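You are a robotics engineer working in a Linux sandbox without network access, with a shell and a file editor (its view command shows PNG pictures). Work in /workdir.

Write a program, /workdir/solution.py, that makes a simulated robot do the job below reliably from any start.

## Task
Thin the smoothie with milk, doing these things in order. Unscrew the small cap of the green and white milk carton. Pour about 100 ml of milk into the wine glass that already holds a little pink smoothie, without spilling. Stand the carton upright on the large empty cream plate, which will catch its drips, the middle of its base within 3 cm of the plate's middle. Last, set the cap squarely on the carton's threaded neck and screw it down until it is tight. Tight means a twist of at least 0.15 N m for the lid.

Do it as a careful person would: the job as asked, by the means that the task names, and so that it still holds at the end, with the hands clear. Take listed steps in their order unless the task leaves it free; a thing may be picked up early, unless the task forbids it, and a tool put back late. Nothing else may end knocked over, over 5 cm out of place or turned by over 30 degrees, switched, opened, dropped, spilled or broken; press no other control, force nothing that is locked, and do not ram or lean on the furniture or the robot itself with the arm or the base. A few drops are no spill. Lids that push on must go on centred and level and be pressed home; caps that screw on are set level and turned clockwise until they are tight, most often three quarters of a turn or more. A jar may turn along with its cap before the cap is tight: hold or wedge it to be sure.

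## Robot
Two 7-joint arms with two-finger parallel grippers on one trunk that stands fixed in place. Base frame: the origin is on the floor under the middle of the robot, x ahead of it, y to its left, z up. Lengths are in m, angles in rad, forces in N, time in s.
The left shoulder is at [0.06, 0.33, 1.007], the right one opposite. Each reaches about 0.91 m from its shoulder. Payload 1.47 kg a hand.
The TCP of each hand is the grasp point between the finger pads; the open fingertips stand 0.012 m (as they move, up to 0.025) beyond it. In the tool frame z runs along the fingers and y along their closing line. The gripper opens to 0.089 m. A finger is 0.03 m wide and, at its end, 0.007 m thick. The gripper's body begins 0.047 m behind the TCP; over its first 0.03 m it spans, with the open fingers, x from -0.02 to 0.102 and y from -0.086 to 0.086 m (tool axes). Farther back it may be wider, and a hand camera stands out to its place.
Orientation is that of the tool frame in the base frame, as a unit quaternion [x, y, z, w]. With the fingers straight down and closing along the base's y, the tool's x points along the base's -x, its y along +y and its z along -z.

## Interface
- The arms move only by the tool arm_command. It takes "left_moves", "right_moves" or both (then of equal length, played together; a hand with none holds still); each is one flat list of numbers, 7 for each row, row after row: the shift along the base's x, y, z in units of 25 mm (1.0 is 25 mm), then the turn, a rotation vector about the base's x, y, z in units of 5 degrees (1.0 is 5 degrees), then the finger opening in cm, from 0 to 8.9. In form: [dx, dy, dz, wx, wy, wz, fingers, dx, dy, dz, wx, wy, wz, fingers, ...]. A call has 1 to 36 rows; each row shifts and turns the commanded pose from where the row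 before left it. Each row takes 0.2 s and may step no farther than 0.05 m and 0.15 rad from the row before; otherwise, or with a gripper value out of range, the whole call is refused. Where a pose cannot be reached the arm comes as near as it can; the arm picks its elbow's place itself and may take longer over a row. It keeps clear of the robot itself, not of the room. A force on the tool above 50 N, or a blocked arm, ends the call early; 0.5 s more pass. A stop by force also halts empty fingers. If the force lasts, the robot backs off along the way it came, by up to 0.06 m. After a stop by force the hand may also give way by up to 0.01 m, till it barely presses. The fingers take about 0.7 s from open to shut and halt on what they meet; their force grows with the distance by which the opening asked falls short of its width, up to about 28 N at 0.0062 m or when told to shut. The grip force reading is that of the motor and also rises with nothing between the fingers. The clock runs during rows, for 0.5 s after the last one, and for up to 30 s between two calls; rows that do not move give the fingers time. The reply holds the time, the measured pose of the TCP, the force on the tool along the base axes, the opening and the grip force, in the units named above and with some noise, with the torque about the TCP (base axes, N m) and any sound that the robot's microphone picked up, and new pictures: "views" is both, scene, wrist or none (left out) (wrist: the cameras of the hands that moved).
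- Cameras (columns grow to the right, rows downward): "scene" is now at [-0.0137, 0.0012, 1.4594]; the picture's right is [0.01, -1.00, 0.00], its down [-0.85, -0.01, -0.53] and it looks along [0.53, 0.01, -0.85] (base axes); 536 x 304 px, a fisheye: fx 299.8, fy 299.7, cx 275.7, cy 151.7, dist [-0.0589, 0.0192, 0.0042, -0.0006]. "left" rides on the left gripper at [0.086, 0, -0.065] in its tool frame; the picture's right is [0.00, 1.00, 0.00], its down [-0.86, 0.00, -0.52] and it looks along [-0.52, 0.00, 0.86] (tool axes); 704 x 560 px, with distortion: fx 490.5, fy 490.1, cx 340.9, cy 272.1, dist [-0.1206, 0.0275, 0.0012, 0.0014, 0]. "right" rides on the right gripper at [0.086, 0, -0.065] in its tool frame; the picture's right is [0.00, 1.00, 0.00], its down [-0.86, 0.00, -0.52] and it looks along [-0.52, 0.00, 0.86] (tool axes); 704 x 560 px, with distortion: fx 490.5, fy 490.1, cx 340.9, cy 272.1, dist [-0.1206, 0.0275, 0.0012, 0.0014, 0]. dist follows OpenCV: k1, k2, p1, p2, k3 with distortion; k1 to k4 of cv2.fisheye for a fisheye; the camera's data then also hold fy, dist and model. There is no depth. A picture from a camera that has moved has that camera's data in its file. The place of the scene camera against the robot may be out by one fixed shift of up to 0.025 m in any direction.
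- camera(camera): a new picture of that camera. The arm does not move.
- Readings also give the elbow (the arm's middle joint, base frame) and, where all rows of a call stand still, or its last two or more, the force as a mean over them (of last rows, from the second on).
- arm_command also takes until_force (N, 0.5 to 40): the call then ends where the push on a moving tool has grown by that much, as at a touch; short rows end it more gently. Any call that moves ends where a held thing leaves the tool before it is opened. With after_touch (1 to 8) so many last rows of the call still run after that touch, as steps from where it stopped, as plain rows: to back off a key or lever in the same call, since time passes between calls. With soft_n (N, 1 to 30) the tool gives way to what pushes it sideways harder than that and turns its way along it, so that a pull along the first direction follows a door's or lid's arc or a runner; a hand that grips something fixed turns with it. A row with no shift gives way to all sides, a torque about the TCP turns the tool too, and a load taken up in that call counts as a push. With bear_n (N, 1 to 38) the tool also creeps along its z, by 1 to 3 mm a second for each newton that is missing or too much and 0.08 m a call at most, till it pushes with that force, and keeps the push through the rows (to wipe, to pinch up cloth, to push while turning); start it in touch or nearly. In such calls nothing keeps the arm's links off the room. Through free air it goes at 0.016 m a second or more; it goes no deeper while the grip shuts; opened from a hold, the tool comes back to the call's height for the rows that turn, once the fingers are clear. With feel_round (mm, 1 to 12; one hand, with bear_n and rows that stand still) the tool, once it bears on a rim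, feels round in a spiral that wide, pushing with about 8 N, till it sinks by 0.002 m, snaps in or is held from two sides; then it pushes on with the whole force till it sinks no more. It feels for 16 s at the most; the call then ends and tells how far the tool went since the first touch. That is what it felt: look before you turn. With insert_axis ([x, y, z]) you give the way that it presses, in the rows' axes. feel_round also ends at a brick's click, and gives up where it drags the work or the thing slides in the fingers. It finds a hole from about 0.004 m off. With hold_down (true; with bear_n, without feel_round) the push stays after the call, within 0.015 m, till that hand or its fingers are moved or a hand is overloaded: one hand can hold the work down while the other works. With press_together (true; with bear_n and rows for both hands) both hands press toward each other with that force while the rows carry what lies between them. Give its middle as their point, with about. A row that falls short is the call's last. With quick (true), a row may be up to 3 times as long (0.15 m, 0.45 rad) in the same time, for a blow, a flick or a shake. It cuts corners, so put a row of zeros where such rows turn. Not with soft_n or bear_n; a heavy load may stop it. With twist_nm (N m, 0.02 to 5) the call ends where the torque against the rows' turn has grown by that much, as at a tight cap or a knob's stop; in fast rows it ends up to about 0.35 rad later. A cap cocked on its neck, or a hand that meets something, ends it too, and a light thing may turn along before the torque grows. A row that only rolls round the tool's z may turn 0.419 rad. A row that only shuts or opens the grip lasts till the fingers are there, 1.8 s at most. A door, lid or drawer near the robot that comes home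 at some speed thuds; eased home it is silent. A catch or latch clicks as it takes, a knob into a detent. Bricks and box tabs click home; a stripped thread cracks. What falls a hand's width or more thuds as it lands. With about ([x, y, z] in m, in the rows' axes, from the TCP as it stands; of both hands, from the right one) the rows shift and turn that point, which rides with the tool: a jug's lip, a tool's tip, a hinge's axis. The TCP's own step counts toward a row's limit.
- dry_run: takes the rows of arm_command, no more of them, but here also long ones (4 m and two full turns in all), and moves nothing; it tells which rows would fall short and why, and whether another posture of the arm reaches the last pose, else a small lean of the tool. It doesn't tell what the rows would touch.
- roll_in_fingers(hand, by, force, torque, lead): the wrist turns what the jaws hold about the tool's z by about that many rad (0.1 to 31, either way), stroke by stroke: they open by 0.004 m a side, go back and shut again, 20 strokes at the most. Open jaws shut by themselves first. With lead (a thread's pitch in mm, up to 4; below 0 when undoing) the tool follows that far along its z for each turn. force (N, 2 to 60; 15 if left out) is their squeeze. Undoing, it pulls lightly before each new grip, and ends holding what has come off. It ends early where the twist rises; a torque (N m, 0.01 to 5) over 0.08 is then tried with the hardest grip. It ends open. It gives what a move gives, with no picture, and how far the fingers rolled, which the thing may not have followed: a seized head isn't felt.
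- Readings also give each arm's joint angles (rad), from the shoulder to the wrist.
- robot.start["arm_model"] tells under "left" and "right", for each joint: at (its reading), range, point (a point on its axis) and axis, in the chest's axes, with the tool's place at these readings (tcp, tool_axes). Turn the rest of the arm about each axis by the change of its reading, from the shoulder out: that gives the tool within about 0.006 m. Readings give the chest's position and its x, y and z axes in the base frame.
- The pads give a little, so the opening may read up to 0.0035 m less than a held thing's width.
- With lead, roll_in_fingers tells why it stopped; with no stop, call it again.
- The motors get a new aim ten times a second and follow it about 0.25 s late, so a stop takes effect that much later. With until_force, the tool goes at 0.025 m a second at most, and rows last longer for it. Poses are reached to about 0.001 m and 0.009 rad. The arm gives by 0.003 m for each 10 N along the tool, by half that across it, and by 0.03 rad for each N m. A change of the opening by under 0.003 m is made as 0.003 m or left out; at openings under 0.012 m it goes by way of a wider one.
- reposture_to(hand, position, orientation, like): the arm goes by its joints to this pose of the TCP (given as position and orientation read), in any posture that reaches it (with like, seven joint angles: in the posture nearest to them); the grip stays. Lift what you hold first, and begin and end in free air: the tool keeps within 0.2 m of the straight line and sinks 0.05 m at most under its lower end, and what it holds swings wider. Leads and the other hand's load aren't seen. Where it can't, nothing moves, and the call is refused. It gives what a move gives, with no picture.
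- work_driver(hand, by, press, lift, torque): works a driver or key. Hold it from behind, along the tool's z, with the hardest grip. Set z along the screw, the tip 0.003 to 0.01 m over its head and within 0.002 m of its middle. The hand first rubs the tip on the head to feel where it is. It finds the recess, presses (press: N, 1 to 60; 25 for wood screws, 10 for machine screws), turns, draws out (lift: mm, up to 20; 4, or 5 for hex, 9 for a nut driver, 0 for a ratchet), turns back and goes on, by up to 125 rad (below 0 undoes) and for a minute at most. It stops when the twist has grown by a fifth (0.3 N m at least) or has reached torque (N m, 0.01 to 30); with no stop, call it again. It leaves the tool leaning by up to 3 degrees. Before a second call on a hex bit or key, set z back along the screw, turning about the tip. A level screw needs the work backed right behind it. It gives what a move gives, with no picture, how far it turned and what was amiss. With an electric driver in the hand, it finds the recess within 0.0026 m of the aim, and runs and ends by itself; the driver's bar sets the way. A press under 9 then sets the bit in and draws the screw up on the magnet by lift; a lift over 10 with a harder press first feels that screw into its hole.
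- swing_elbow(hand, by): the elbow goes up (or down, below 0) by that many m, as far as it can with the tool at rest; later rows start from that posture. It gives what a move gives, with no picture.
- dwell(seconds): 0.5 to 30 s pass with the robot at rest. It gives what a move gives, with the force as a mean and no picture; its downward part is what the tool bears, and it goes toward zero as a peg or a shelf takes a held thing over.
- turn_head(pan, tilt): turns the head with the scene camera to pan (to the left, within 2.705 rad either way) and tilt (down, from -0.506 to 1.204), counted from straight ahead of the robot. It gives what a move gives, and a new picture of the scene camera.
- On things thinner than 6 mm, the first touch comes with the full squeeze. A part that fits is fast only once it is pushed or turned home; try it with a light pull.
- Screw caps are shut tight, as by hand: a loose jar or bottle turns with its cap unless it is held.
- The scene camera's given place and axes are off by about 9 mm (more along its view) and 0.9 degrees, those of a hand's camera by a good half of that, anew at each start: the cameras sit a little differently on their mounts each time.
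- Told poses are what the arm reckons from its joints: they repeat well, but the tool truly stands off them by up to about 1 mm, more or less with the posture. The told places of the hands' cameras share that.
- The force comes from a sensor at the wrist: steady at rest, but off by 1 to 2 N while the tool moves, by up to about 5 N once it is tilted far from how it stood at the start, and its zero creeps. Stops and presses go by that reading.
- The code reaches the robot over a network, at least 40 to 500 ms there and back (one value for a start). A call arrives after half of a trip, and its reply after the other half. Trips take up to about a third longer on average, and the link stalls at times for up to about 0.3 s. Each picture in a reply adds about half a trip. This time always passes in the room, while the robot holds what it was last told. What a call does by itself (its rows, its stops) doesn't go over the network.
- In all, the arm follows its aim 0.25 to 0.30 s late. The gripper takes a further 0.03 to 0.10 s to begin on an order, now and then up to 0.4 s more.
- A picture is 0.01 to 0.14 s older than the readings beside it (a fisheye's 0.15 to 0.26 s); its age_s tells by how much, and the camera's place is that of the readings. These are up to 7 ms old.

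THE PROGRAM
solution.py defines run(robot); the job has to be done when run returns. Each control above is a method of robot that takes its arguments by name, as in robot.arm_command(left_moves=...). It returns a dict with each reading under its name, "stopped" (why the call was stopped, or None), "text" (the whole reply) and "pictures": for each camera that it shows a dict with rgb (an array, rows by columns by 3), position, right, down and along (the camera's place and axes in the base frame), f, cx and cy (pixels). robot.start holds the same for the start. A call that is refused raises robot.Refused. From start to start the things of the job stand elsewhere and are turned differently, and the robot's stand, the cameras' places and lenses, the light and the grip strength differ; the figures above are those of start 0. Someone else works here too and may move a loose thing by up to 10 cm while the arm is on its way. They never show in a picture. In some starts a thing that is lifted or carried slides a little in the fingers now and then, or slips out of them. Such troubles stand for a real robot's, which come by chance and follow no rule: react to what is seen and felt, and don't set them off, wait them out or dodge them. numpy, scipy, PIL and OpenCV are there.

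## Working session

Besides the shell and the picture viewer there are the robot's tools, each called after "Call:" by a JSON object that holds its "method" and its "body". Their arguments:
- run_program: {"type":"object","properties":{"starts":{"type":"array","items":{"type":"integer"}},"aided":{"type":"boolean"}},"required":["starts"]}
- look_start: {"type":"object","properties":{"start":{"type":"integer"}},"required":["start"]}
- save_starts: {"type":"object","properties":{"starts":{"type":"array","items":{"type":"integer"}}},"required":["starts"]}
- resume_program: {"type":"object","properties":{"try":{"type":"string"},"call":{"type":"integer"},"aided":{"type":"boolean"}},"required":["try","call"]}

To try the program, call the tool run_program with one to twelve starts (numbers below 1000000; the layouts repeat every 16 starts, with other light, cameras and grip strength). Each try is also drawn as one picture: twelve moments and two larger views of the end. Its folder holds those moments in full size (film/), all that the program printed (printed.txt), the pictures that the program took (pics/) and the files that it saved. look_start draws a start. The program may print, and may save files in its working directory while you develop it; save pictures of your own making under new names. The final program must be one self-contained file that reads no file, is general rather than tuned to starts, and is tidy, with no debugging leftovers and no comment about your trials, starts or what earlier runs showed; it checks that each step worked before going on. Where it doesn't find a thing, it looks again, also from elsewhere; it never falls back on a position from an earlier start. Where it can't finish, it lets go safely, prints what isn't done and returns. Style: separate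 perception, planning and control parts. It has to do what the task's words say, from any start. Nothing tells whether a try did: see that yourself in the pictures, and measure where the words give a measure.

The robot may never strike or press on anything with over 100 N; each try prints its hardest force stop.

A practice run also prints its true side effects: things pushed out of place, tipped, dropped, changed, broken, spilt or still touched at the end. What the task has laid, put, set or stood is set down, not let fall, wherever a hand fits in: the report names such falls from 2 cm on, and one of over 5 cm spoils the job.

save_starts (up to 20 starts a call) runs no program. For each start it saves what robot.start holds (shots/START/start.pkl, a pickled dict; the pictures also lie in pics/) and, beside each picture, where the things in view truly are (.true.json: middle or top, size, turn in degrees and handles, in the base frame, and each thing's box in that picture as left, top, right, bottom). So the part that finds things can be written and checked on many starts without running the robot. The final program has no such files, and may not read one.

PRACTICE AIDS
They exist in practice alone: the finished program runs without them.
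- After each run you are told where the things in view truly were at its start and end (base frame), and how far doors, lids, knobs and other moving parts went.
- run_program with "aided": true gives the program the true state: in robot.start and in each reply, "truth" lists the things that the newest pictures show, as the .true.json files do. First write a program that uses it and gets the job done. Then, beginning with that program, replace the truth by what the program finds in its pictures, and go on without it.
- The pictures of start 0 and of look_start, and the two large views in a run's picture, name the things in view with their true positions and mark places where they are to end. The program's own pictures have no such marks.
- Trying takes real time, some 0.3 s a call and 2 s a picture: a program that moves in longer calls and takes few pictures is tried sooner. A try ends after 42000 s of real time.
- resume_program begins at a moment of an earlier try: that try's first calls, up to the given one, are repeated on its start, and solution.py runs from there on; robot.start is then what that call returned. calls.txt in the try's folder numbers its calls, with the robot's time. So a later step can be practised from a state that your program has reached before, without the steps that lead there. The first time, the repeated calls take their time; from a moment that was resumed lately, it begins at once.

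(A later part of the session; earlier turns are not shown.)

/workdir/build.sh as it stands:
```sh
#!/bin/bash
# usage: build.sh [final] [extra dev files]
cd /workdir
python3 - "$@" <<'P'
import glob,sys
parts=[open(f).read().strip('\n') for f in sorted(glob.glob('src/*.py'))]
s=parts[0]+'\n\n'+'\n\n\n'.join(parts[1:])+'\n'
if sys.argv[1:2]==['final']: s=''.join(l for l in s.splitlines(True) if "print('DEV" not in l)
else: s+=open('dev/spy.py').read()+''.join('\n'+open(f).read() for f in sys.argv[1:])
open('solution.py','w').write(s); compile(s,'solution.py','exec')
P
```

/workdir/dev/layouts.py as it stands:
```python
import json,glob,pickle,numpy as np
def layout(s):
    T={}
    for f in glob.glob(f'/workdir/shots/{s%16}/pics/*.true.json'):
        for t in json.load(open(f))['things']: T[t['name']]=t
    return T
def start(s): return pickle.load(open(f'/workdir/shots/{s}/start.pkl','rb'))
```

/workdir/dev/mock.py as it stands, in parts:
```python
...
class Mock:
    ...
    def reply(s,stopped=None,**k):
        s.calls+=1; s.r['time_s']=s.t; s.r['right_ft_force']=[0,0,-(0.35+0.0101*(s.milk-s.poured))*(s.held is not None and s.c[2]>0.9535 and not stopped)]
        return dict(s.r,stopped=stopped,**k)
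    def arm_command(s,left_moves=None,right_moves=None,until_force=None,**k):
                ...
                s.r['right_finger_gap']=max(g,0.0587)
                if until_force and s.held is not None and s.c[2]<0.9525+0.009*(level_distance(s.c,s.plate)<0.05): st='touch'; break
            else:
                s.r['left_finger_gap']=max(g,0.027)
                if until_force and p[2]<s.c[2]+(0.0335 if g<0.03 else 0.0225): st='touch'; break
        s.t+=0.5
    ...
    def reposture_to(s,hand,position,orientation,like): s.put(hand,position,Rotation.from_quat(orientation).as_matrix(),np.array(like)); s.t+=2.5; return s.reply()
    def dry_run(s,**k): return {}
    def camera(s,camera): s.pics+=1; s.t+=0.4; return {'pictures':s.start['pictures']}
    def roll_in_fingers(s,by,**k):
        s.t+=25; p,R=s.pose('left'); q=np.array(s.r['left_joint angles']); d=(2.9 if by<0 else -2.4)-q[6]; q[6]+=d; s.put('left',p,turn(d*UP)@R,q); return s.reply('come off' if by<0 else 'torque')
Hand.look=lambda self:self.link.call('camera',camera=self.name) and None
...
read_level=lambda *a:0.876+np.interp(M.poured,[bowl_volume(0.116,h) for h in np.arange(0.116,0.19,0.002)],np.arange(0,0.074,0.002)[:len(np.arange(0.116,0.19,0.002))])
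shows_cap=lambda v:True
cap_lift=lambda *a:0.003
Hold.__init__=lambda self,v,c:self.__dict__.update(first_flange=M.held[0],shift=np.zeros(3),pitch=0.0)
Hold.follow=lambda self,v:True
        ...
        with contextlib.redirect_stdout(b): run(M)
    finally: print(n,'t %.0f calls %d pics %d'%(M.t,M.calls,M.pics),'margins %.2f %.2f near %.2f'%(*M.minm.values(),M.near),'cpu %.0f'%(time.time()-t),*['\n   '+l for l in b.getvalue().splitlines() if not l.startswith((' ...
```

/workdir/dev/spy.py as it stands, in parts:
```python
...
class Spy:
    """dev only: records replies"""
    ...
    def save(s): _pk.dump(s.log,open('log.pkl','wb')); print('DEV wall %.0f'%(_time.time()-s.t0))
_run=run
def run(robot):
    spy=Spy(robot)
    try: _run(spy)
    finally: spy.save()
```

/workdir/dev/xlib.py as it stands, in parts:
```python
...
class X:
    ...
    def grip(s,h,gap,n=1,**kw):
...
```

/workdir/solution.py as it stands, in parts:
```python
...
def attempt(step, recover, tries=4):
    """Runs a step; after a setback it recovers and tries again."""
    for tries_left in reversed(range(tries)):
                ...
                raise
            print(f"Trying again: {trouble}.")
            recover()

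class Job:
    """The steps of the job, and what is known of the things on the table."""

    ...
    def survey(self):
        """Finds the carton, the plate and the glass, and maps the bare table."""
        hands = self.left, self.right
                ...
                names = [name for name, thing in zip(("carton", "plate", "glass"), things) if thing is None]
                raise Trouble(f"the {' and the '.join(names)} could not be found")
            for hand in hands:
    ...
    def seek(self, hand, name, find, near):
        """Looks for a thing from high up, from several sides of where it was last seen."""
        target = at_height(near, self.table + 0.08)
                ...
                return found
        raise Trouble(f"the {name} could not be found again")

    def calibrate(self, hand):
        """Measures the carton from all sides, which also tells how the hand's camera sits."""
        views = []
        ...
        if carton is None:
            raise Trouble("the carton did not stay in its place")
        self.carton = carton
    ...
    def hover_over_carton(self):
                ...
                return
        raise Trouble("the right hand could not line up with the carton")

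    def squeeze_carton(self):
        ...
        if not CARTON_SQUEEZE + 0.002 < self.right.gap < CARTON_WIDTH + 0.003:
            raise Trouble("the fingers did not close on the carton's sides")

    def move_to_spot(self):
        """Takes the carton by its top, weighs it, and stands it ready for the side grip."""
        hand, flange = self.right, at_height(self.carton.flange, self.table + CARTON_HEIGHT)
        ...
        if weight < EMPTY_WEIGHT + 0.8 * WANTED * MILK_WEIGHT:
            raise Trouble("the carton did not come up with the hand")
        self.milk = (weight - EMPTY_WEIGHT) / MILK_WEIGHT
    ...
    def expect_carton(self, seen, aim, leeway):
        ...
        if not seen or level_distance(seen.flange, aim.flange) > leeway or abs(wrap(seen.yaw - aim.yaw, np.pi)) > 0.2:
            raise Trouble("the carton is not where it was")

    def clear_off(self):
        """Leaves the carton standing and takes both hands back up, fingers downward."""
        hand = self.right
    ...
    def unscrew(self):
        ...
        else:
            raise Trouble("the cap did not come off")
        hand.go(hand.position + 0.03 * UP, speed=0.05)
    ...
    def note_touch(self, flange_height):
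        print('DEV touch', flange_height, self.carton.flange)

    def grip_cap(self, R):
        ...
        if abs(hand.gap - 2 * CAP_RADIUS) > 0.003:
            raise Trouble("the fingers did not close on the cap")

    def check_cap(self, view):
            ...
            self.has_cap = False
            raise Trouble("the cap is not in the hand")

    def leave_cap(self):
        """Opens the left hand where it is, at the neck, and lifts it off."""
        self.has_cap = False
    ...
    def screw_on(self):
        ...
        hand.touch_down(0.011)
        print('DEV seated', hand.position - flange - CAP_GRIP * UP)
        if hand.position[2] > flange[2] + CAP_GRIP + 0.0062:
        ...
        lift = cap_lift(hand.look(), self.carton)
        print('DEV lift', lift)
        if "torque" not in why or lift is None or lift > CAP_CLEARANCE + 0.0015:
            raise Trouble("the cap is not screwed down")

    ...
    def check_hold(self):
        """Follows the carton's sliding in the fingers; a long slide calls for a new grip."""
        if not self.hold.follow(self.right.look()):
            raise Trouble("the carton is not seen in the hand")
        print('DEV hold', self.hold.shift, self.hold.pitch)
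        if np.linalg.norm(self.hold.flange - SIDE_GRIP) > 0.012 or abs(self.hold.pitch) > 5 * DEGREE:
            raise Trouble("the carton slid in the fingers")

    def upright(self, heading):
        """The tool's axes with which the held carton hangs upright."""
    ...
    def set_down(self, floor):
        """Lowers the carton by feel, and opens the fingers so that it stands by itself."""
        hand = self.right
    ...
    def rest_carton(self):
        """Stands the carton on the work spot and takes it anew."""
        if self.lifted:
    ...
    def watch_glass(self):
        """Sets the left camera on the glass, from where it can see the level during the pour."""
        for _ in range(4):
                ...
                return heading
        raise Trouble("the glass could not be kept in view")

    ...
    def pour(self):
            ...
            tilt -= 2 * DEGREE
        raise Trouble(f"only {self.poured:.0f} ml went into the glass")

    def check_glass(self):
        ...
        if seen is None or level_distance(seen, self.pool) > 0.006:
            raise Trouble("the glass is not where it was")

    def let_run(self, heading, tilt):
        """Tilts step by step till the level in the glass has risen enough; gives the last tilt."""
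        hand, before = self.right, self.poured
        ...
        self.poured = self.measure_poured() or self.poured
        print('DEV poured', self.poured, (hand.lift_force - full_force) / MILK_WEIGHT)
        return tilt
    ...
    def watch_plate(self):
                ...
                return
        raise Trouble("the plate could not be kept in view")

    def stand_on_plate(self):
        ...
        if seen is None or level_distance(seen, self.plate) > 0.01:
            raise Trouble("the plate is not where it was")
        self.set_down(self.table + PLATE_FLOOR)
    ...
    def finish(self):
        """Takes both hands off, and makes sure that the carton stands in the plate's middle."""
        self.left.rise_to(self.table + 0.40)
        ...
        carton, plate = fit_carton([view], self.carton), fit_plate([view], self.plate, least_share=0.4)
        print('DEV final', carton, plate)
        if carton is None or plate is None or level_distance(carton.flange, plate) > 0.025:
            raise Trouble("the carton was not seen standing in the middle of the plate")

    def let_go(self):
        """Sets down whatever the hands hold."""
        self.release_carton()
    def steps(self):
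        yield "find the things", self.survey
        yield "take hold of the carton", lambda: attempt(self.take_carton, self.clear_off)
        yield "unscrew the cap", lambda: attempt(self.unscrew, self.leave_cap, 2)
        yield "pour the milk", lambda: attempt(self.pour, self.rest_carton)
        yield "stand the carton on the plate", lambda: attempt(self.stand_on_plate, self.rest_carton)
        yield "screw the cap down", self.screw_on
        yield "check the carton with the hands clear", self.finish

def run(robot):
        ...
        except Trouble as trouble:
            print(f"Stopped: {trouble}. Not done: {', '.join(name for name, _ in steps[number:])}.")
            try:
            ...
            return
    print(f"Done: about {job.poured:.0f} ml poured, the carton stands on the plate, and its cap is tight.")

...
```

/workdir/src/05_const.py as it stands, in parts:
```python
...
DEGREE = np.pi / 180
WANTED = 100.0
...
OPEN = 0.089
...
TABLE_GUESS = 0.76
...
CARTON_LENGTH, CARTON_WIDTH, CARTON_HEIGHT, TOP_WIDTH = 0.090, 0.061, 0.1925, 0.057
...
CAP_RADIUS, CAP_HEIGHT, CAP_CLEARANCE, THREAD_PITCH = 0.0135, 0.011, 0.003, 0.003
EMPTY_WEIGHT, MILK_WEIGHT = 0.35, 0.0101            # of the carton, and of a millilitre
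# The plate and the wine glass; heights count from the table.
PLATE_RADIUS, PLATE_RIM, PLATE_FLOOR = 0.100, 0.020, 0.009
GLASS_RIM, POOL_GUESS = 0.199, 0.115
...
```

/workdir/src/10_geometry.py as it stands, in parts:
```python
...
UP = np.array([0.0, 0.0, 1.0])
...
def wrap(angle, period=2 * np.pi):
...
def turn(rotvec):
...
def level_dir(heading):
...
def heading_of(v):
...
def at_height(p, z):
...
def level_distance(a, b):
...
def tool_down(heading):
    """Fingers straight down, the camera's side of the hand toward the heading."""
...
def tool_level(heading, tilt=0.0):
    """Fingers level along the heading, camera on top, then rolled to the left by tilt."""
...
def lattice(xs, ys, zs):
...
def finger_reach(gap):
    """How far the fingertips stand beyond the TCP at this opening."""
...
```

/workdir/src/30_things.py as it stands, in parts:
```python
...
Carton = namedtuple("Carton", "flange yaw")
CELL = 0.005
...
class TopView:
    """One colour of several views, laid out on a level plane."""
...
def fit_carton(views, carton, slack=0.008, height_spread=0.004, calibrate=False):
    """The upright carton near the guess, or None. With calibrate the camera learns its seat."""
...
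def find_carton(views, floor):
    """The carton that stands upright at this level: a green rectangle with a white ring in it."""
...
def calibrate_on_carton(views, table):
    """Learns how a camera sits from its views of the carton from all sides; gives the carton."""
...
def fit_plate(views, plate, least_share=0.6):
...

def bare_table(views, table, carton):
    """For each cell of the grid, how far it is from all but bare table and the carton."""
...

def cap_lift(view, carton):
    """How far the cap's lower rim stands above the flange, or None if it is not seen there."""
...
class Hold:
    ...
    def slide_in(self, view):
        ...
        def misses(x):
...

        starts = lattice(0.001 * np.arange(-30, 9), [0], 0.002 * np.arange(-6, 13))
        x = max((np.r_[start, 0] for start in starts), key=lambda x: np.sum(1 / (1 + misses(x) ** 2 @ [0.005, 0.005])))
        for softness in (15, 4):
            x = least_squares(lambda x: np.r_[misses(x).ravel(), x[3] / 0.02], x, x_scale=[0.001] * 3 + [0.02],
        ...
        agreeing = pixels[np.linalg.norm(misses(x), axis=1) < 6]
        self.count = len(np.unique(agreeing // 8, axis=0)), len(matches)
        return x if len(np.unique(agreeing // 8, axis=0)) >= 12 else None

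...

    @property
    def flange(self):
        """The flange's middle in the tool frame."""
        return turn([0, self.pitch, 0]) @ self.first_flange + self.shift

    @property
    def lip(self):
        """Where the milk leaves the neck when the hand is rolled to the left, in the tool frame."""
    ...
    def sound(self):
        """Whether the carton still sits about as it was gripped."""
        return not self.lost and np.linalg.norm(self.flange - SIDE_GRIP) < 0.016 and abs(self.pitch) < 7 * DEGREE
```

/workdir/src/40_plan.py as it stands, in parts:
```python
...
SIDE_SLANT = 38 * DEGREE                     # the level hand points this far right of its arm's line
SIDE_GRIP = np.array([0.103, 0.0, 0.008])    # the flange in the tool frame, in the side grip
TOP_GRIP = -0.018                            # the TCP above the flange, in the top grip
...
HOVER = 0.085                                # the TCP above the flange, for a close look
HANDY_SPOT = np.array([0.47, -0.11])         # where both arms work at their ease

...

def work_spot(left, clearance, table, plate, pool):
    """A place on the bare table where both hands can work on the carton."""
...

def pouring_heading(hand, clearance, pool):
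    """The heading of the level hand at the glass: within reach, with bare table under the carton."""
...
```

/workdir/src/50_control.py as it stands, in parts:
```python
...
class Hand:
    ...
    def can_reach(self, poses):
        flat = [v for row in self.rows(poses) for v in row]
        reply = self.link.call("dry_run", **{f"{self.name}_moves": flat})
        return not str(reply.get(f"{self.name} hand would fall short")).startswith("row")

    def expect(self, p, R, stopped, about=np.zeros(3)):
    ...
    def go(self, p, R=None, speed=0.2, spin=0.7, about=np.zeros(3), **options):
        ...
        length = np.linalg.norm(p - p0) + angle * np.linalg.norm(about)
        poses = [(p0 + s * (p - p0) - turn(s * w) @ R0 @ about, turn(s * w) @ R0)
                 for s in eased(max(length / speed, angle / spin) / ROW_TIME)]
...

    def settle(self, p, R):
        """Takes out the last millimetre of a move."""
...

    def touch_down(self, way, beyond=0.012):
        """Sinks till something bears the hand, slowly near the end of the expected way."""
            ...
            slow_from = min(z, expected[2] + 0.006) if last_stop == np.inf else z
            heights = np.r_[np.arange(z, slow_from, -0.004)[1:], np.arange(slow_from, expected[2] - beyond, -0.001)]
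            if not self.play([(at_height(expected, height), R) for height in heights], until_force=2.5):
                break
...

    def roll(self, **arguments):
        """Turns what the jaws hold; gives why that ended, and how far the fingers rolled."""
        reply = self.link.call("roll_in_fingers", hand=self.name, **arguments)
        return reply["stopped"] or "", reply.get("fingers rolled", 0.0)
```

```bash
cd /workdir && cp -r src /workdir/dev/src_009 && python3 - <<'P'
import re
def sub(f,a,b,n=1):
    s=open(f).read(); assert s.count(a)>=1,(f,a); open(f,'w').write(s.replace(a,b) if n==0 else s.replace(a,b,n))
def cut(f,a,b,new):
    s=open(f).read(); i=s.index(a); j=s.index(b,i) if b else len(s); open(f,'w').write(s[:i]+new+s[j:])

sub('src/05_const.py','0.100, 0.020, 0.009','0.100, 0.020, 0.0065')

f='src/30_things.py'
cut(f,'def bare_table','def cap_lift','''def bare_table(views, table, carton, plate):
    """For each cell of the grid, how far it is from all but bare table, the carton and the plate."""
    wood = TopView(views, "wood", table)
    bare = wood.has > 0.5
    for place, radius in ((carton.flange, 0.085), (plate, PLATE_RADIUS + 0.025)):
        bare |= np.linalg.norm((wood.cells - place)[:, :2], axis=1).reshape(bare.shape) < radius
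    bare = ~ndimage.binary_opening(~bare, np.ones((3, 3)))
    return ndimage.distance_transform_edt(np.pad(bare, 1))[1:-1, 1:-1] * CELL


''')
sub(f,"        self.count = len(np.unique(agreeing // 8, axis=0)), len(matches)\n","")
sub(f,'''        starts = lattice(0.001 * np.arange(-30, 9), [0], 0.002 * np.arange(-6, 13))
        x = max((np.r_[start, 0] for start in starts), key=lambda x: np.sum(1 / (1 + misses(x) ** 2 @ [0.005, 0.005])))
''','''        starts = [np.r_[shift, 0] for shift in lattice(0.001 * np.arange(-30, 9), [0], 0.002 * np.arange(-6, 13))]
        x = max(starts, key=lambda x: np.sum(1 / (1 + misses(x) ** 2 @ [0.005, 0.005])))
''')
sub(f,'''    @property
    def lip(self):''','''    @property
    def base(self):
        """The middle of the carton's base in the tool frame."""
        return self.flange - turn([0, self.pitch, 0]) @ [CARTON_HEIGHT, 0, 0]

    @property
    def lip(self):''')
sub(f,"np.linalg.norm(self.flange - SIDE_GRIP) < 0.016 and","np.linalg.norm(self.shift) < 0.016 and")

f='src/40_plan.py'
sub(f,'[0.103, 0.0, 0.008]','[0.103, 0.0, 0.013]')
sub(f,'HANDY_SPOT = ','LOW_CARRY = 0.06                             # the open carton\'s base above the table, on its way\nHANDY_SPOT = ')
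cut(f,'def work_spot','def pouring_heading','''def free_spot(left, clearance, table, near, keep_off, margin):
    """A place on the bare table in the left hand's reach; keep_off lists places and radii."""
    spots = lattice(near[0] + np.arange(-0.05, 0.08, 0.01), near[1] + np.arange(-0.12, 0.13, 0.01), [table])

    def away(place):
        return np.linalg.norm(spots[:, :2] - place[:2], axis=1)

    room = np.min([clearance_at(clearance, spots) - margin, 0.63 - away(left.arm.shoulder),
                   *(away(place) - radius for place, radius in keep_off)], axis=0)
    best = np.argmax(20 * np.minimum(room, 0) + 1.5 * np.minimum(room, 0.03) - away(near))
    if room[best] < -0.025:
        raise Trouble("there is no free place on the table")
    return spots[best]


def carrying_lift(clearance, start, goal, pool, low):
    """How high the carton's base has to go between two places: low, or above the glasses."""
    way = np.linspace(start, goal, 30)
    open_way = way[np.minimum(*(np.linalg.norm((way - end)[:, :2], axis=1) for end in (start, goal))) > 0.11]
    ends = min(level_distance(start, pool), level_distance(goal, pool))
    past_glass = min(level_distance(point, pool) for point in way) < min(0.13, ends - 0.01)
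    blocked = len(open_way) > 0 and clearance_at(clearance, open_way).min() < 0.03
    return GLASS_RIM + 0.02 if past_glass or blocked else low


def stages(start, goal):
    """The places between two at which the carried carton is checked; none lies over the plate."""
    distance = level_distance(start, goal)
    return [goal + (start - goal) * left / distance for left in (0.33, 0.17) if left < distance - 0.06]


def way_to_glass(clearance, start, first_heading, pool, heading, tilt, table):
    """The level hand's poses from the work spot to above the glass: it tilts low down, then climbs."""
    R = tool_level(heading, tilt)
    goal = at_height(pool - R @ SIDE_GRIP, table + GLASS_RIM + 0.075)
    ramp = np.clip(level_distance(start, pool) - 0.19, 0, 0.12)
    shares = np.linspace(ramp / max(level_distance(start, goal), 0.2), 0, 5)
    share = next((s for s in shares if clearance_at(clearance, start + s * (goal - start))[0] > 0.06), 0.0)
    return [(at_height(start, table + 0.14), tool_level(first_heading, tilt)),
            (at_height(start + share * (goal - start), table + 0.245),
             tool_level(first_heading + share * wrap(heading - first_heading), tilt)),
            (goal, R)]


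''')

f='src/50_control.py'
sub(f,'''        reply = self.link.call("dry_run", **{f"{self.name}_moves": flat})
        return not str(reply.get(f"{self.name} hand would fall short")).startswith("row")
''','''        return "every row is in reach" in self.link.call("dry_run", **{f"{self.name}_moves": flat})["text"]
''')
sub(f,'''        poses = [(p0 + s * (p - p0) - turn''','''        if not length < 1.0:
            raise Trouble(f"the {self.name} hand's way is too long")
        poses = [(p0 + s * (p - p0) - turn''')
cut(f,'    def settle','    def touch_down','')
sub(f,'''            heights = np.r_[np.arange(z, slow_from, -0.004)[1:], np.arange(slow_from, expected[2] - beyond, -0.001)]
''','''            heights = np.r_[np.arange(z, slow_from, -0.003)[1:], np.arange(slow_from, expected[2] - beyond, -0.001)]
''')
cut(f,'    def roll(',None,'''    def roll(self, **arguments):
        """Turns what the jaws hold; gives why that ended."""
        return self.link.call("roll_in_fingers", hand=self.name, **arguments)["stopped"] or ""
''')
P
cat > src/60_job.py <<'P'
# ---------------------------------------------------------------------------
# Control: the job
# ---------------------------------------------------------------------------

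CARTON_SQUEEZE = 0.054       # opening asked for a gentle grip on the carton
CAP_SQUEEZE = 0.020          # and for a firm one on the cap
ROUND_CAP = 0.045            # opening that passes round the cap
LOOSE_CAP = 0.0035           # how much higher a cap sits before it is screwed down
TIGHT = 0.25                 # twist on the cap, in N m
DRIBBLE = 3.0                # milk that still arrives when the carton is tilted back


def attempt(step, recover, tries=4):
    """Runs a step; after a setback it recovers and tries again."""
    for number in range(tries):
        try:
            if number > 0:
                recover()
            return step()
        except Trouble as trouble:
            if number == tries - 1:
                raise
            print(f"Trying again: {trouble}.")


class Job:
    """The steps of the job, and what is known of the things on the table."""

    def __init__(self, robot):
        self.link = Link(robot)
        self.left, self.right = Hand(self.link, "left"), Hand(self.link, "right")
        self.table = TABLE_GUESS
        self.carton = self.plate = self.pool = None
        self.clearance = self.spot = None
        self.hold = None             # the right hand's side grip on the carton
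        self.lifted = False          # whether the right hand bears the carton
        self.way_back = []           # its poses between the work spot and the glass
        self.milk = None             # in the carton before the pour
        self.first_level = None      # in the glass before the pour
        self.poured = 0.0

    # Looking

    def survey(self):
        """Finds the carton, the plate and the glass, and maps the bare table."""
        hands = self.left, self.right
        views = [hand.view_in(self.link.robot.start) for hand in hands]
        for ahead, lean in ((0.38, 0.15), (0.46, 0.45), (0.36, -0.15), (None, None)):
            things = [find(views, self.table) for find in (find_carton, find_plate, find_pool)]
            if all(thing is not None for thing in things):
                break
            if ahead is None:
                names = [name for name, thing in zip(("carton", "plate", "glass"), things) if thing is None]
                raise Trouble(f"the {' and the '.join(names)} could not be found")
            for hand in hands:
                hand.travel(survey_pose(hand, ahead, lean))
                views.append(hand.look())
        self.carton, self.plate, self.pool = things
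        self.clearance = bare_table(views, self.table, self.carton, self.plate)
        self.left.travel(resting_pose(self.left))

    def seek(self, hand, name, find, near):
        """Looks for a thing from high up, from several sides of where it was last seen."""
        target = at_height(near, self.table + 0.08)
        outward = np.sign(hand.arm.shoulder[1])
        hand.rise_to(self.table + CARTON_HEIGHT + HOVER)
        for aside in (-50, -95, 0, 45):
            bearing = hand.arm.azimuth(target) + np.pi + outward * aside * DEGREE
            try:
                hand.travel(viewpoint(hand, target, 0.48, 65 * DEGREE, bearing))
            except Trouble:
                continue
            found = find([hand.look()], self.table)
            if found is not None:
                return found
        raise Trouble(f"the {name} could not be found again")

    def calibrate(self, hand):
        """Measures the carton from all sides, which also tells how the hand's camera sits."""
        views = []
        for pose in calibration_poses(hand, self.carton.flange):
            hand.travel(pose)
            views.append(hand.look())
        carton = calibrate_on_carton(views, self.table)
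        if carton is None:
            raise Trouble("the carton did not stay in its place")
        self.carton = carton

    def expect_carton(self, seen, aim, leeway):
        self.carton = seen or aim
        if not seen or level_distance(seen.flange, aim.flange) > leeway or abs(wrap(seen.yaw - aim.yaw, np.pi)) > 0.2:
            raise Trouble("the carton is not where it was")

    # Taking hold of the carton

    def take_carton(self):
        keep_off = (self.plate, PLATE_RADIUS + 0.075), (self.pool, 0.15)
        self.spot = free_spot(self.left, self.clearance, self.table, HANDY_SPOT, keep_off, 0.07)
        self.hover_over_carton()
        self.move_to_spot()
        self.grip_from_side()

    def hover_over_carton(self):
        for _ in range(5):
            aim = self.carton
            self.right.travel(down_pose(self.right, aim.flange + HOVER * UP, [aim.yaw, aim.yaw + np.pi]))
            seen = find_carton([self.right.look()], self.table)
            self.carton = seen or self.seek(self.right, "carton", find_carton, aim.flange)
            if seen and level_distance(seen.flange, aim.flange) < 0.02 and abs(wrap(seen.yaw - aim.yaw, np.pi)) < 0.15:
                return
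        raise Trouble("the right hand could not line up with the carton")

    @property
    def grips_carton(self):
        return CARTON_SQUEEZE + 0.002 < self.right.gap < CARTON_WIDTH + 0.003

    def squeeze_carton(self):
        self.right.set_fingers(CARTON_SQUEEZE)
        if not self.grips_carton:
            raise Trouble("the fingers did not close on the carton's sides")

    def move_to_spot(self):
        """Takes the carton by its top, weighs it, and stands it ready for the side grip."""
        hand, flange = self.right, at_height(self.carton.flange, self.table + CARTON_HEIGHT)
        heading = heading_of(hand.axes[:, 0])
        hand.go(flange + 0.03 * UP, tool_down(heading + wrap(self.carton.yaw - heading, np.pi)), speed=0.12)
        try:
            hand.go(flange + TOP_GRIP * UP, until_force=5.0)
        except Trouble:
            hand.rise_to(flange[2] + HOVER)
            self.calibrate(hand)
            raise
        free_force, grip_height = hand.lift_force, hand.position[2]
        self.squeeze_carton()
        self.lifted = True
        hand.go(hand.position + 0.035 * UP, speed=0.06)
        weight = free_force - hand.lift_force
        if weight < EMPTY_WEIGHT + 0.8 * WANTED * MILK_WEIGHT:
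            raise Trouble("the carton did not come up with the hand")
        self.milk = (weight - EMPTY_WEIGHT) / MILK_WEIGHT
        lift = carrying_lift(self.clearance, flange, self.spot, self.pool, 0.035)
        hand.rise_to(grip_height + lift, speed=0.12)
        heading = side_heading(hand, self.spot)
        hand.travel(down_pose(hand, at_height(self.spot, grip_height + lift), [heading, heading + np.pi]), speed=0.13)
        self.carton = Carton(self.spot + CARTON_HEIGHT * UP, heading)
        hand.touch_down(lift)
        print('DEV top slide', hand.position[2] - grip_height, 'lift', lift, 'spot', self.spot, 'milk', self.milk)
        self.lifted = False
        hand.set_fingers(OPEN)

    def grip_from_side(self):
        hand, aim = self.right, self.carton
        behind = aim.flange - 0.105 * level_dir(aim.yaw)
        hand.rise_to(aim.flange[2] + 0.19)
        hand.repose(side_pose(hand, behind + 0.165 * UP, aim.yaw))
        hand.go(behind + 0.10 * UP)
        self.expect_carton(find_carton([hand.look()], self.table), aim, 0.025)
        hand.go(behind - SIDE_GRIP[0] * UP)
        self.calibrate(self.left)
        self.expect_carton(self.carton, aim, 0.03)
        R = tool_level(aim.yaw + wrap(self.carton.yaw - aim.yaw, np.pi))
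        hand.go(self.carton.flange - 0.08 * R[:, 2], R, about=SIDE_GRIP)
        hand.go(self.carton.flange, R, about=SIDE_GRIP, until_force=3.0)
        self.squeeze_carton()
        self.expect_carton(fit_carton([self.left.look()], self.carton), self.carton, 0.008)
        self.hold = Hold(hand.look(), self.carton)

    def clear_off(self):
        """Leaves the carton standing and takes both hands back up, fingers downward."""
        hand = self.right
        self.left.rise_to(self.table + CARTON_HEIGHT + HOVER)
        self.left.travel(resting_pose(self.left))
        self.release_carton()
        if hand.axes[2, 2] > -0.5:
            hand.rise_to(self.table + 0.36)
            hand.repose(resting_pose(hand))

    def release_carton(self):
        hand = self.right
        if self.lifted and self.grips_carton:
            if self.hold:
                self.back_to_spot()
                self.set_down(self.table)
            else:
                hand.touch_down(hand.position[2] - (self.table + CARTON_HEIGHT + TOP_GRIP))
        self.lifted, self.hold = False, None
        hand.set_fingers(OPEN)
        if hand.position[2] < self.table + CARTON_HEIGHT + 0.05:
            hand.go(hand.position - 0.03 * hand.axes[:, 2], speed=0.08)
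        hand.rise_to(self.table + CARTON_HEIGHT + 0.11)

    # The cap

    @property
    def grips_cap(self):
        return self.left.asked_gap == CAP_SQUEEZE and abs(self.left.gap - 2 * CAP_RADIUS) < 0.003

    def open_carton(self):
        self.feel_top()
        self.table = self.carton.flange[2] - CARTON_HEIGHT
        self.unscrew(0.0)

    def feel_top(self):
        """Feels the height of the carton's top with the left fingertips, on both sides of the cap."""
        hand, flange = self.left, self.carton.flange
        hand.set_fingers(ROUND_CAP)
        hand.travel(down_pose(hand, flange + 0.045 * UP, self.carton.yaw + np.array([-0.5, 0.5]) * np.pi))
        hand.touch_down(0.045 - finger_reach(ROUND_CAP))
        felt = at_height(flange, hand.position[2] - finger_reach(ROUND_CAP) + 0.0015)
        print('DEV touch', felt[2], flange)
        if abs(felt[2] - flange[2]) > 0.006:
            raise Trouble("the fingertips did not meet the carton's top")
        self.carton = self.carton._replace(flange=felt)

    def reach_round_cap(self, raised):
        """Brings the open fingers round the cap, which sits this much higher than when it is tight."""
        hand = self.left
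        hand.set_fingers(ROUND_CAP)
        hand.go(self.carton.flange + (CAP_GRIP + raised) * UP, tool_down(heading_of(hand.axes[:, 0])), speed=0.05)

    def unscrew(self, raised):
        hand = self.left
        self.reach_round_cap(raised)
        hand.set_fingers(CAP_SQUEEZE)
        if not self.grips_cap:
            raise Trouble("the fingers did not close on the cap")
        if not any("come off" in hand.roll(by=-12, force=30, lead=-THREAD_PITCH * 1000) for _ in range(3)):
            raise Trouble("the cap did not come off")
        hand.go(hand.position + 0.03 * UP, speed=0.05)
        hand.rise_to(self.carton.flange[2] + HOVER)
        self.check_cap()

    def check_cap(self):
        if not self.grips_cap:
            raise Trouble("the cap is not in the hand")

    def leave_cap(self):
        """Opens the left hand where it is, at the neck, and lifts it off."""
        self.left.set_fingers(ROUND_CAP)
        self.left.rise_to(self.carton.flange[2] + HOVER)

    def seat_cap(self):
        """Sets the cap on the neck, and feels round till it has sunk over it."""
        hand, views = self.left, []
        above, azimuth = self.carton.flange + HOVER * UP, hand.arm.azimuth(self.carton.flange)
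        for twist in (-55, 95):
            hand.travel(down_pose(hand, above, [azimuth + twist * DEGREE]))
            views.append(hand.look())
        self.check_cap()
        self.expect_carton(fit_carton(views, self.carton), self.carton, 0.02)
        seat = self.carton.flange + (CAP_GRIP + LOOSE_CAP) * UP
        hand.go(seat + 0.013 * UP, tool_down(heading_of(hand.axes[:, 0])), speed=0.1)
        hand.touch_down(0.011)
        print('DEV touched', hand.position - seat)
        hand.stay(bear_n=6, feel_round=4)
        print('DEV seated', hand.position - seat, hand.reading("ft_force"))
        if hand.position[2] > seat[2] + 0.0025:
            raise Trouble("the cap did not go over the neck")

    def screw_on(self):
        hand, lead = self.left, THREAD_PITCH * 1000
        self.seat_cap()
        hand.roll(by=1.5, force=20, lead=lead, torque=TIGHT)
        self.reach_round_cap(LOOSE_CAP - 0.001)
        tight = any("torque" in hand.roll(by=6, force=20, lead=lead, torque=TIGHT) for _ in range(2))
        self.leave_cap()
        lift = self.cap_lift()
        print('DEV lift', lift, tight)
        if not tight or lift > CAP_CLEARANCE + 0.0015:
            raise Trouble("the cap is not screwed down")

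    def cap_lift(self):
        """Looks how far above the flange the cap sits."""
        hand = self.left
        for twist in (0, -55, 50):
            if twist:
                heading = hand.arm.azimuth(self.carton.flange) + twist * DEGREE
                hand.travel(down_pose(hand, self.carton.flange + HOVER * UP, [heading]))
            lift = cap_lift(hand.look(), self.carton)
            if lift is not None:
                return lift
        raise Trouble("the cap is not seen on the neck")

    def take_cap_back(self):
        """Gets the cap off the neck again, to set it on anew."""
        if self.grips_cap:
            self.left.rise_to(self.carton.flange[2] + HOVER)
        else:
            self.leave_cap()
            self.unscrew(self.cap_lift() - CAP_CLEARANCE)

    def lay_cap_down(self):
        hand = self.left
        keep_off = (self.plate, PLATE_RADIUS + 0.06), (self.pool, 0.15), (self.carton.flange, 0.17)
        spot = free_spot(hand, self.clearance, self.table, HANDY_SPOT + [0, 0.12], keep_off, 0.05)
        high = max(hand.position[2], self.table + CARTON_HEIGHT + HOVER)
        hand.rise_to(high)
        hand.travel(down_pose(hand, at_height(spot, high), hand.arm.azimuth(spot) + np.array([-1.0, 0.0, 1.0])))
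        hand.go(spot + 0.05 * UP)
        hand.touch_down(0.05 - CAP_GRIP + CAP_CLEARANCE)
        hand.set_fingers(ROUND_CAP)
        hand.rise_to(high)

    # Carrying the open carton

    def follow_carton(self):
        self.hold.follow(self.right.look())
        print('DEV hold', self.hold.shift, '%.3f' % self.hold.pitch, 'LOST' * self.hold.lost)

    def check_hold(self):
        """Follows the carton's sliding in the fingers; a long slide calls for a new grip."""
        self.follow_carton()
        if not self.hold.sound:
            raise Trouble("the carton slid in the fingers")

    def holding_axes(self, heading, tilt=0.0):
        """The tool's axes with which the held carton hangs upright, or at this tilt."""
        return tool_level(heading, tilt) @ turn([0, -self.hold.pitch, 0])

    def carry(self, place, lift, heading=None):
        """Brings the upright carton's base this far above a place on the table."""
        heading = side_heading(self.right, place) if heading is None else heading
        self.right.go(at_height(place, self.table + lift), self.holding_axes(heading), about=self.hold.base,
                      speed=0.14, spin=0.6)

    def lift_carton(self, lift):
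        """Lifts the carton straight up, at first only a little, to see that it comes along."""
        hand = self.right
        if not self.lifted:
            self.lifted = True
            hand.go(hand.position + 0.025 * UP, speed=0.05)
            self.check_hold()
        base = hand.in_base(self.hold.base)
        if base[2] < self.table + lift - 0.005:
            self.carry(base, lift, heading_of(hand.axes[:, 2]))

    def back_to_spot(self):
        """Brings the lifted carton from wherever it is to above the work spot, upright."""
        hand = self.right
        while self.way_back:
            hand.go(*self.way_back[-1], speed=0.14, spin=0.5)
            self.way_back.pop()
        self.follow_carton()
        base = hand.in_base(self.hold.base)
        if hand.axes[2, 0] < 0.9:
            self.carry(self.spot, LOW_CARRY)
        elif level_distance(base, self.spot) > 0.04:
            lift = carrying_lift(self.clearance, base, self.spot, self.pool, LOW_CARRY)
            self.lift_carton(lift)
            self.carry(self.spot, lift)

    def set_down(self, floor):
        """Lowers the carton by feel, and opens the fingers so that it stands by itself."""
        hand = self.right
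        self.follow_carton()
        hand.touch_down(max(0.0, hand.in_base(self.hold.base)[2] - floor), beyond=0.035)
        print('DEV set down', hand.in_base(self.hold.base))
        self.lifted = False
        self.carton = Carton(at_height(hand.in_base(self.hold.base), floor + CARTON_HEIGHT),
                             heading_of(hand.axes[:, 2]))
        hand.set_fingers(CARTON_WIDTH + 0.012)

    def grip_again(self):
        """Takes the standing carton as it was first taken; the hand's camera tells where it is."""
        hand, R = self.right, tool_level(self.carton.yaw)
        aim = self.carton.flange - 0.012 * self.hold.lost * R[:, 2]
        for _ in range(3):
            hand.set_fingers(CARTON_WIDTH + 0.012)
            hand.go(aim, R, about=self.hold.first_flange, speed=0.06)
            self.squeeze_carton()
            self.follow_carton()
            if self.hold.lost:
                aim = aim + 0.015 * R[:, 2]
                continue
            aim = at_height(hand.in_base(self.hold.flange), aim[2])
            if np.linalg.norm(self.hold.shift) < 0.005:
                self.carton = self.carton._replace(flange=aim)
                return
        raise Trouble("the carton could not be gripped anew")

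    def rest_carton(self):
        """Stands the carton on the work spot and takes it anew."""
        if self.lifted:
            self.back_to_spot()
            self.set_down(self.table)
            self.grip_again()
        elif not (self.hold.sound and self.grips_carton):
            self.grip_again()

    # Pouring

    def watch_glass(self):
        """Sets the left camera on the glass, from where it can see the level during the pour."""
        for _ in range(4):
            aim, heading = self.pool, pouring_heading(self.right, self.clearance, self.pool)
            self.left.travel(viewpoint(self.left, at_height(aim, self.table + 0.13), 0.32, 38 * DEGREE,
                                       heading + 135 * DEGREE, 20 * DEGREE))
            view = self.left.look()
            seen = self.find_glass([view], self.table)
            self.pool = self.seek(self.left, "glass", self.find_glass, aim) if seen is None else seen
            if seen is not None and level_distance(seen, aim) < 0.03:
                if self.first_level is None:
                    self.first_level = read_level(view, self.pool, self.table) or self.pool[2]
                print('DEV glass', self.pool, self.first_level, 'moved %.3f' % level_distance(seen, aim))
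                return heading
        raise Trouble("the glass could not be kept in view")

    def find_glass(self, views, table):
        pool = find_pool(views, table, self.pool[2] - table)
        return pool if pool is not None and level_distance(pool, self.pool) < 0.14 else None

    def check_glass(self):
        seen = fit_pool([self.left.look()], self.pool, self.table)
        if seen is None or level_distance(seen, self.pool) > 0.006:
            raise Trouble("the glass is not where it was")

    def measure_poured(self):
        """Reads the level in the glass; tells whether it could be read."""
        level = read_level(self.left.look(), self.pool, self.table)
        if level is not None:
            self.pool = at_height(self.pool, level)
            self.poured = bowl_volume(self.first_level - self.table, level - self.table)
        return level is not None

    def tilt_over_glass(self, heading, tilt, **options):
        self.right.go(lip_place(self.pool, self.table, heading, tilt), self.holding_axes(heading, tilt),
                      about=self.hold.lip, **options)

    def pour(self):
        if self.poured > 0.9 * WANTED:
            return
        hand, heading = self.right, self.watch_glass()
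        brim = brim_tilt(self.milk - self.poured)
        self.lift_carton(0.025)
        for pose in way_to_glass(self.clearance, hand.position, heading_of(hand.axes[:, 2]), self.pool, heading,
                                 min(70 * DEGREE, brim - 20 * DEGREE), self.table):
            hand.go(*pose, speed=0.14, spin=0.5)
            self.way_back.append(pose)
            self.check_hold()
        self.check_glass()
        self.tilt_over_glass(heading, brim - 8 * DEGREE, speed=0.08, spin=0.3)
        self.check_hold()
        self.check_glass()
        tilt = brim - 2 * DEGREE
        for _ in range(3):
            tilt = self.let_run(heading, tilt) - 2 * DEGREE
            if self.poured > 0.9 * WANTED:
                return
        raise Trouble(f"only {self.poured:.0f} ml went into the glass")

    def let_run(self, heading, tilt):
        """Tilts step by step till the level in the glass has risen enough; gives the last tilt."""
        self.tilt_over_glass(heading, tilt, speed=0.03, spin=0.1)
        steepest = brim_tilt(max(self.milk - WANTED, 0)) + 8 * DEGREE
        flow, cycle, in_sight = 0.0, 0.0, True
        while in_sight and self.poured + DRIBBLE + flow * cycle / 2 < WANTED and tilt < steepest:
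            before, clock = self.poured, self.link.readings["time_s"]
            tilt += tilt_step(tilt, flow, WANTED - self.poured)
            self.tilt_over_glass(heading, tilt, speed=0.05, spin=0.35)
            cycle = max(self.link.readings["time_s"] - clock, 0.5)
            in_sight = self.measure_poured()
            flow = max(0.0, self.poured - before) / cycle
            print('DEV pour %.1f tilt %.1f seen %.0f flow %.1f' % (clock, tilt / DEGREE, self.poured, flow), in_sight)
        self.tilt_over_glass(heading, brim_tilt(self.milk - self.poured) - 6 * DEGREE, speed=0.1, spin=0.6)
        self.right.stay(rows=4)
        if not self.measure_poured():
            raise Trouble("the level in the glass cannot be seen")
        print('DEV poured', self.poured)
        return tilt

    # The plate

    def watch_plate(self):
        for _ in range(4):
            aim = self.plate
            self.left.rise_to(self.table + 0.36)
            self.left.travel(viewpoint(self.left, aim, 0.50, 62 * DEGREE,
                                       side_heading(self.right, aim) + 100 * DEGREE, 20 * DEGREE))
            view = self.left.look()
            seen = fit_plate([view], aim, least_share=0.4)
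            seen = find_plate([view], self.table) if seen is None else seen
            self.plate = self.seek(self.left, "plate", find_plate, aim) if seen is None else seen
            if seen is not None and level_distance(seen, aim) < 0.04:
                print('DEV plate', self.plate, 'moved %.3f' % level_distance(seen, aim))
                return
        raise Trouble("the plate could not be kept in view")

    def heading_at(self, place):
        """A heading with which the level hand can stand the carton at a place, and leave it."""
        headings = side_heading(self.right, place) + np.array([3, 10, -6, 17, 25]) * DEGREE
        for heading in headings:
            R = tool_level(heading)
            tcp = at_height(place, self.table + CARTON_HEIGHT) - R @ SIDE_GRIP
            back = tcp - 0.03 * R[:, 2]
            if self.right.can_reach([(p, R) for p in (tcp + LOW_CARRY * UP, tcp, back, back + 0.2 * UP)]):
                return heading
        return headings[0]

    def stand_on_plate(self):
        self.lift_carton(0.025)
        self.back_to_spot()
        self.watch_plate()
        self.check_hold()
        place = at_height(self.plate, self.table)
        lift, heading = carrying_lift(self.clearance, self.spot, place, self.pool, LOW_CARRY), self.heading_at(place)
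        print('DEV to plate: lift', lift, 'slant', (heading - side_heading(self.right, place)) / DEGREE)
        for stage in stages(self.spot, place) if lift == LOW_CARRY else []:
            self.lift_carton(lift)
            self.carry(stage, lift)
            self.follow_carton()
            if not self.hold.sound and clearance_at(self.clearance, stage)[0] > 0.05:
                self.set_down(self.table)
                self.grip_again()
        self.lift_carton(lift)
        self.carry(place, lift, heading)
        seen = fit_plate([self.left.look()], self.plate, least_share=0.4)
        if seen is None or level_distance(seen, self.plate) > 0.01:
            raise Trouble("the plate is not where it was")
        self.set_down(self.table + PLATE_FLOOR)
        self.grip_again()
        if level_distance(self.carton.flange, self.plate) > 0.018:
            raise Trouble("the carton stands off the plate's middle")

    def finish(self):
        """Takes both hands off, and makes sure that the carton stands in the plate's middle."""
        self.left.rise_to(self.table + 0.40)
        for aside in (100, 140, 70):
            self.left.travel(viewpoint(self.left, self.plate + 0.06 * UP, 0.46, 68 * DEGREE,
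                                       side_heading(self.right, self.plate) + aside * DEGREE, 20 * DEGREE))
            if self.hold:
                self.release_carton()
            view = self.left.look()
            carton, plate = fit_carton([view], self.carton), fit_plate([view], self.plate, least_share=0.4)
            print('DEV final', carton, plate)
            if carton and plate is not None and level_distance(carton.flange, plate) < 0.025:
                return
        raise Trouble("the carton was not seen standing in the middle of the plate")

    def let_go(self):
        """Sets down whatever the hands hold."""
        for holds, put_down in ((self.carton, self.release_carton), (self.grips_cap, self.lay_cap_down)):
            try:
                if holds:
                    put_down()
            except Trouble as trouble:
                print(f"Not all could be set down: {trouble}.")

    def steps(self):
        yield "find the things", self.survey
        yield "take hold of the carton", lambda: attempt(self.take_carton, self.clear_off)
        yield "unscrew the cap", lambda: attempt(self.open_carton, self.leave_cap, 3)
        yield "pour the milk", lambda: attempt(self.pour, self.rest_carton, 6)
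        yield "stand the carton on the plate", lambda: attempt(self.stand_on_plate, self.rest_carton, 6)
        yield "screw the cap down", lambda: attempt(self.screw_on, self.take_cap_back)
        yield "check the carton with the hands clear", self.finish


def run(robot):
    job = Job(robot)
    steps = list(job.steps())
    for number, (_, step) in enumerate(steps):
        try:
            step()
        except Trouble as trouble:
            print(f"Stopped: {trouble}. Not done: {', '.join(name for name, _ in steps[number:])}.")
            job.let_go()
            return
    print(f"Done: about {job.poured:.0f} ml poured, the carton stands on the plate, and its cap is tight.")
P
python3 - <<'P'
f='/workdir/dev/spy.py'
s=open(f).read()
s=s.replace("_run=run\n","""_print=print; _dev=[]; _spy=[]
def print(*a,**k):
    line=' '.join(str(x) for x in a); _dev.append('%3d %s'%(len(_spy[0].log) if _spy else 0,line))
    if not line.startswith('DEV'): _print(line)
_run=run
""").replace("    spy=Spy(robot)\n","    spy=Spy(robot); _spy.append(spy)\n").replace("    finally: spy.save()","    finally: spy.save(); open('dev.txt','w').write('\\n'.join(_dev)+'\\n')")
open(f,'w').write(s)
open('/workdir/dev/nopour.py','w').write('''
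_tog=Job.tilt_over_glass
Job.tilt_over_glass=lambda self,heading,tilt,**k:_tog(self,heading,min(tilt,73*DEGREE),**k)
def _let_run(self,heading,tilt):
    self.right.stay(rows=10); self.poured=99.0; return tilt
Job.let_run=_let_run
''')
f='/workdir/dev/mock.py'
s=open(f).read()
s=s.replace("shows_cap=lambda v:True\n","").replace("shift=np.zeros(3),pitch=0.0)","shift=np.zeros(3),pitch=0.0,lost=False)").replace("def dry_run(s,**k): return {}","def dry_run(s,**k): return {'text':'every row is in reach'}")
s=s.replace("0.9525+0.009*","0.9525+0.0065*").replace("(0.0335 if g<0.03 else 0.0225)","(0.0335 if g<0.03 else 0.0222)")
s=s.replace("if not l.startswith(('DEV','Done'))","if not l.startswith(('DEV','Done')) or l.startswith(('DEV top','DEV to p'))")
open(f,'w').write(s)
P
./build.sh && cd dev && nproc && (for n in 0 1 2 3 4 5 6 7 8 9 10 11 12 13 14 15; do echo $n; done | xargs -P 4 -n 1 python3 mock.py 2>&1 | cut -c1-200)
```

```text
2
1 t 235 calls 85 pics 44 margins 0.15 0.38 near 0.05 cpu 2 
   DEV top slide 0.0 lift 0.035 spot [ 0.47 -0.11  0.76] milk 330.0 
   DEV to plate: lift 0.06 slant 3.000000000000001 
   NEAR finish/release_carton right 0.11 (np.int64(0), np.int64(10)) [0.416 0.418 1.206] [0.42  0.329 0.959]
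2 t 235 calls 85 pics 43 margins 0.15 0.38 near 0.12 cpu 2 
   DEV top slide 0.0 lift 0.035 spot [ 0.47 -0.11  0.76] milk 330.0 
   DEV to plate: lift 0.06 slant 3.000000000000001
0 t 236 calls 84 pics 43 margins 0.15 0.39 near 0.12 cpu 2 
   DEV top slide 0.0 lift 0.035 spot [ 0.48 -0.11  0.76] milk 330.0 
   DEV to plate: lift 0.06 slant 3.000000000000001
3 t 236 calls 85 pics 43 margins 0.15 0.33 near 0.07 cpu 3 
   DEV top slide 0.0 lift 0.035 spot [ 0.42 -0.08  0.76] milk 330.0 
   DEV to plate: lift 0.06 slant 3.000000000000001 
   NEAR finish/release_carton right 0.11 (np.int64(0), np.int64(11)) [0.385 0.279 1.206] [0.384 0.19  0.993]
4 t 232 calls 85 pics 44 margins 0.15 0.39 near 0.12 cpu 2 
   DEV top slide 0.0 lift 0.035 spot [ 0.48 -0.11  0.76] milk 330.0 
   DEV to plate: lift 0.06 slant 3.000000000000001
6 t 235 calls 84 pics 43 margins 0.15 0.39 near 0.12 cpu 2 
   DEV top slide 0.0 lift 0.035 spot [ 0.48 -0.11  0.76] milk 330.0 
   DEV to plate: lift 0.06 slant 3.000000000000001
5 t 231 calls 83 pics 42 margins 0.15 0.34 near 0.12 cpu 2 
   DEV top slide 0.0 lift 0.035 spot [ 0.46 -0.13  0.76] milk 330.0 
   DEV to plate: lift 0.06 slant 3.0
7 t 234 calls 84 pics 43 margins 0.15 0.39 near 0.12 cpu 2 
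   DEV top slide 0.0 lift 0.035 spot [ 0.48 -0.11  0.76] milk 330.0 
   DEV to plate: lift 0.06 slant 3.000000000000001
8 t 231 calls 83 pics 42 margins 0.15 0.38 near 0.12 cpu 2 
   DEV top slide 0.0 lift 0.035 spot [ 0.47 -0.11  0.76] milk 330.0 
   DEV to plate: lift 0.06 slant 3.000000000000001
11 t 232 calls 84 pics 43 margins 0.15 0.38 near 0.12 cpu 2 
   DEV top slide 0.0 lift 0.035 spot [ 0.47 -0.11  0.76] milk 330.0 
   DEV to plate: lift 0.06 slant 3.000000000000001
10 t 234 calls 85 pics 43 margins 0.15 0.38 near 0.12 cpu 2 
   DEV top slide 0.0 lift 0.035 spot [ 0.47 -0.11  0.76] milk 330.0 
   DEV to plate: lift 0.06 slant 3.000000000000001
9 t 234 calls 84 pics 43 margins 0.15 0.38 near 0.03 cpu 2 
   DEV top slide 0.0 lift 0.035 spot [ 0.47 -0.11  0.76] milk 330.0 
   DEV to plate: lift 0.06 slant 3.000000000000001 
   NEAR finish/release_carton right 0.10 (np.int64(0), np.int64(10)) [0.435 0.315 1.206] [0.431 0.226 0.959]
12 t 233 calls 84 pics 42 margins 0.15 0.38 near 0.12 cpu 2 
   DEV top slide 0.0 lift 0.035 spot [ 0.47 -0.11  0.76] milk 330.0 
   DEV to plate: lift 0.06 slant 3.000000000000001
13 t 231 calls 83 pics 42 margins 0.15 0.34 near 0.12 cpu 2 
   DEV top slide 0.0 lift 0.035 spot [ 0.46 -0.13  0.76] milk 330.0 
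   DEV to plate: lift 0.06 slant 3.0
14 t 233 calls 83 pics 42 margins 0.15 0.25 near 0.12 cpu 2 
   DEV top slide 0.0 lift 0.035 spot [ 0.43 -0.16  0.76] milk 330.0 
   DEV to plate: lift 0.06 slant 3.0
15 t 232 calls 83 pics 42 margins 0.15 0.31 near 0.12 cpu 2 
   DEV top slide 0.0 lift 0.035 spot [ 0.45 -0.16  0.76] milk 330.0 
   DEV to plate: lift 0.06 slant 3.0
```

```bash
cd /workdir && cat > dev/ed.py <<'P'
def sub(f,a,b,n=1):
    f='/workdir/src/'+f; s=open(f).read(); assert s.count(a)>=1,(f,a); assert n!=1 or s.count(a)==1,('many',a); open(f,'w').write(s.replace(a,b))
def cut(f,a,b,new):
    f='/workdir/src/'+f; s=open(f).read(); i=s.index(a); j=s.index(b,i) if b else len(s); open(f,'w').write(s[:i]+new+s[j:])
P
cd dev && python3 - <<'P'
from ed import *
f='60_job.py'
sub(f,"        self.milk = None  ","        self.cap_off = False         # whether the left hand has taken the cap off the neck\n        self.milk = None  ")
sub(f,"return self.left.asked_gap == CAP_SQUEEZE and abs(","return abs(")
sub(f,'''            raise Trouble("the cap did not come off")
''','''            raise Trouble("the cap did not come off")
        self.cap_off = True
''')
sub(f,'''        self.left.set_fingers(ROUND_CAP)
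        self.left.rise_to(self.carton.flange[2] + HOVER)
''','''        self.cap_off = False
        self.left.set_fingers(ROUND_CAP)
        self.left.rise_to(self.carton.flange[2] + HOVER)
''')
sub(f,'''        self.seat_cap()
''','''        self.seat_cap()
        self.cap_off = False
''')
sub(f,'''        if self.grips_cap:
            self.left.rise_to''','''        if self.cap_off and self.grips_cap:
            self.left.rise_to''')
cut(f,'    def let_go','    def steps','''    def let_go(self):
        """Sets down whatever the hands hold, and takes them away."""
        has_cap = self.cap_off and self.grips_cap
        free_left = (lambda: self.left.rise_to(self.carton.flange[2] + HOVER)) if has_cap else self.leave_cap
        for step in [free_left, self.release_carton] + has_cap * [self.lay_cap_down] if self.carton else []:
            try:
                step()
            except Trouble as trouble:
                print(f"Not all could be set down: {trouble}.")

''')
P
cd .. && ./build.sh dev/nopour.py && cd dev && python3 mock.py 3
```

```text
3 t 236 calls 85 pics 43 margins 0.15 0.33 near 0.07 cpu 1 
   DEV top slide 0.0 lift 0.035 spot [ 0.42 -0.08  0.76] milk 330.0 
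   DEV to plate: lift 0.06 slant 3.000000000000001 
   NEAR finish/release_carton right 0.11 (np.int64(0), np.int64(11)) [0.385 0.279 1.206] [0.384 0.19  0.993]
```

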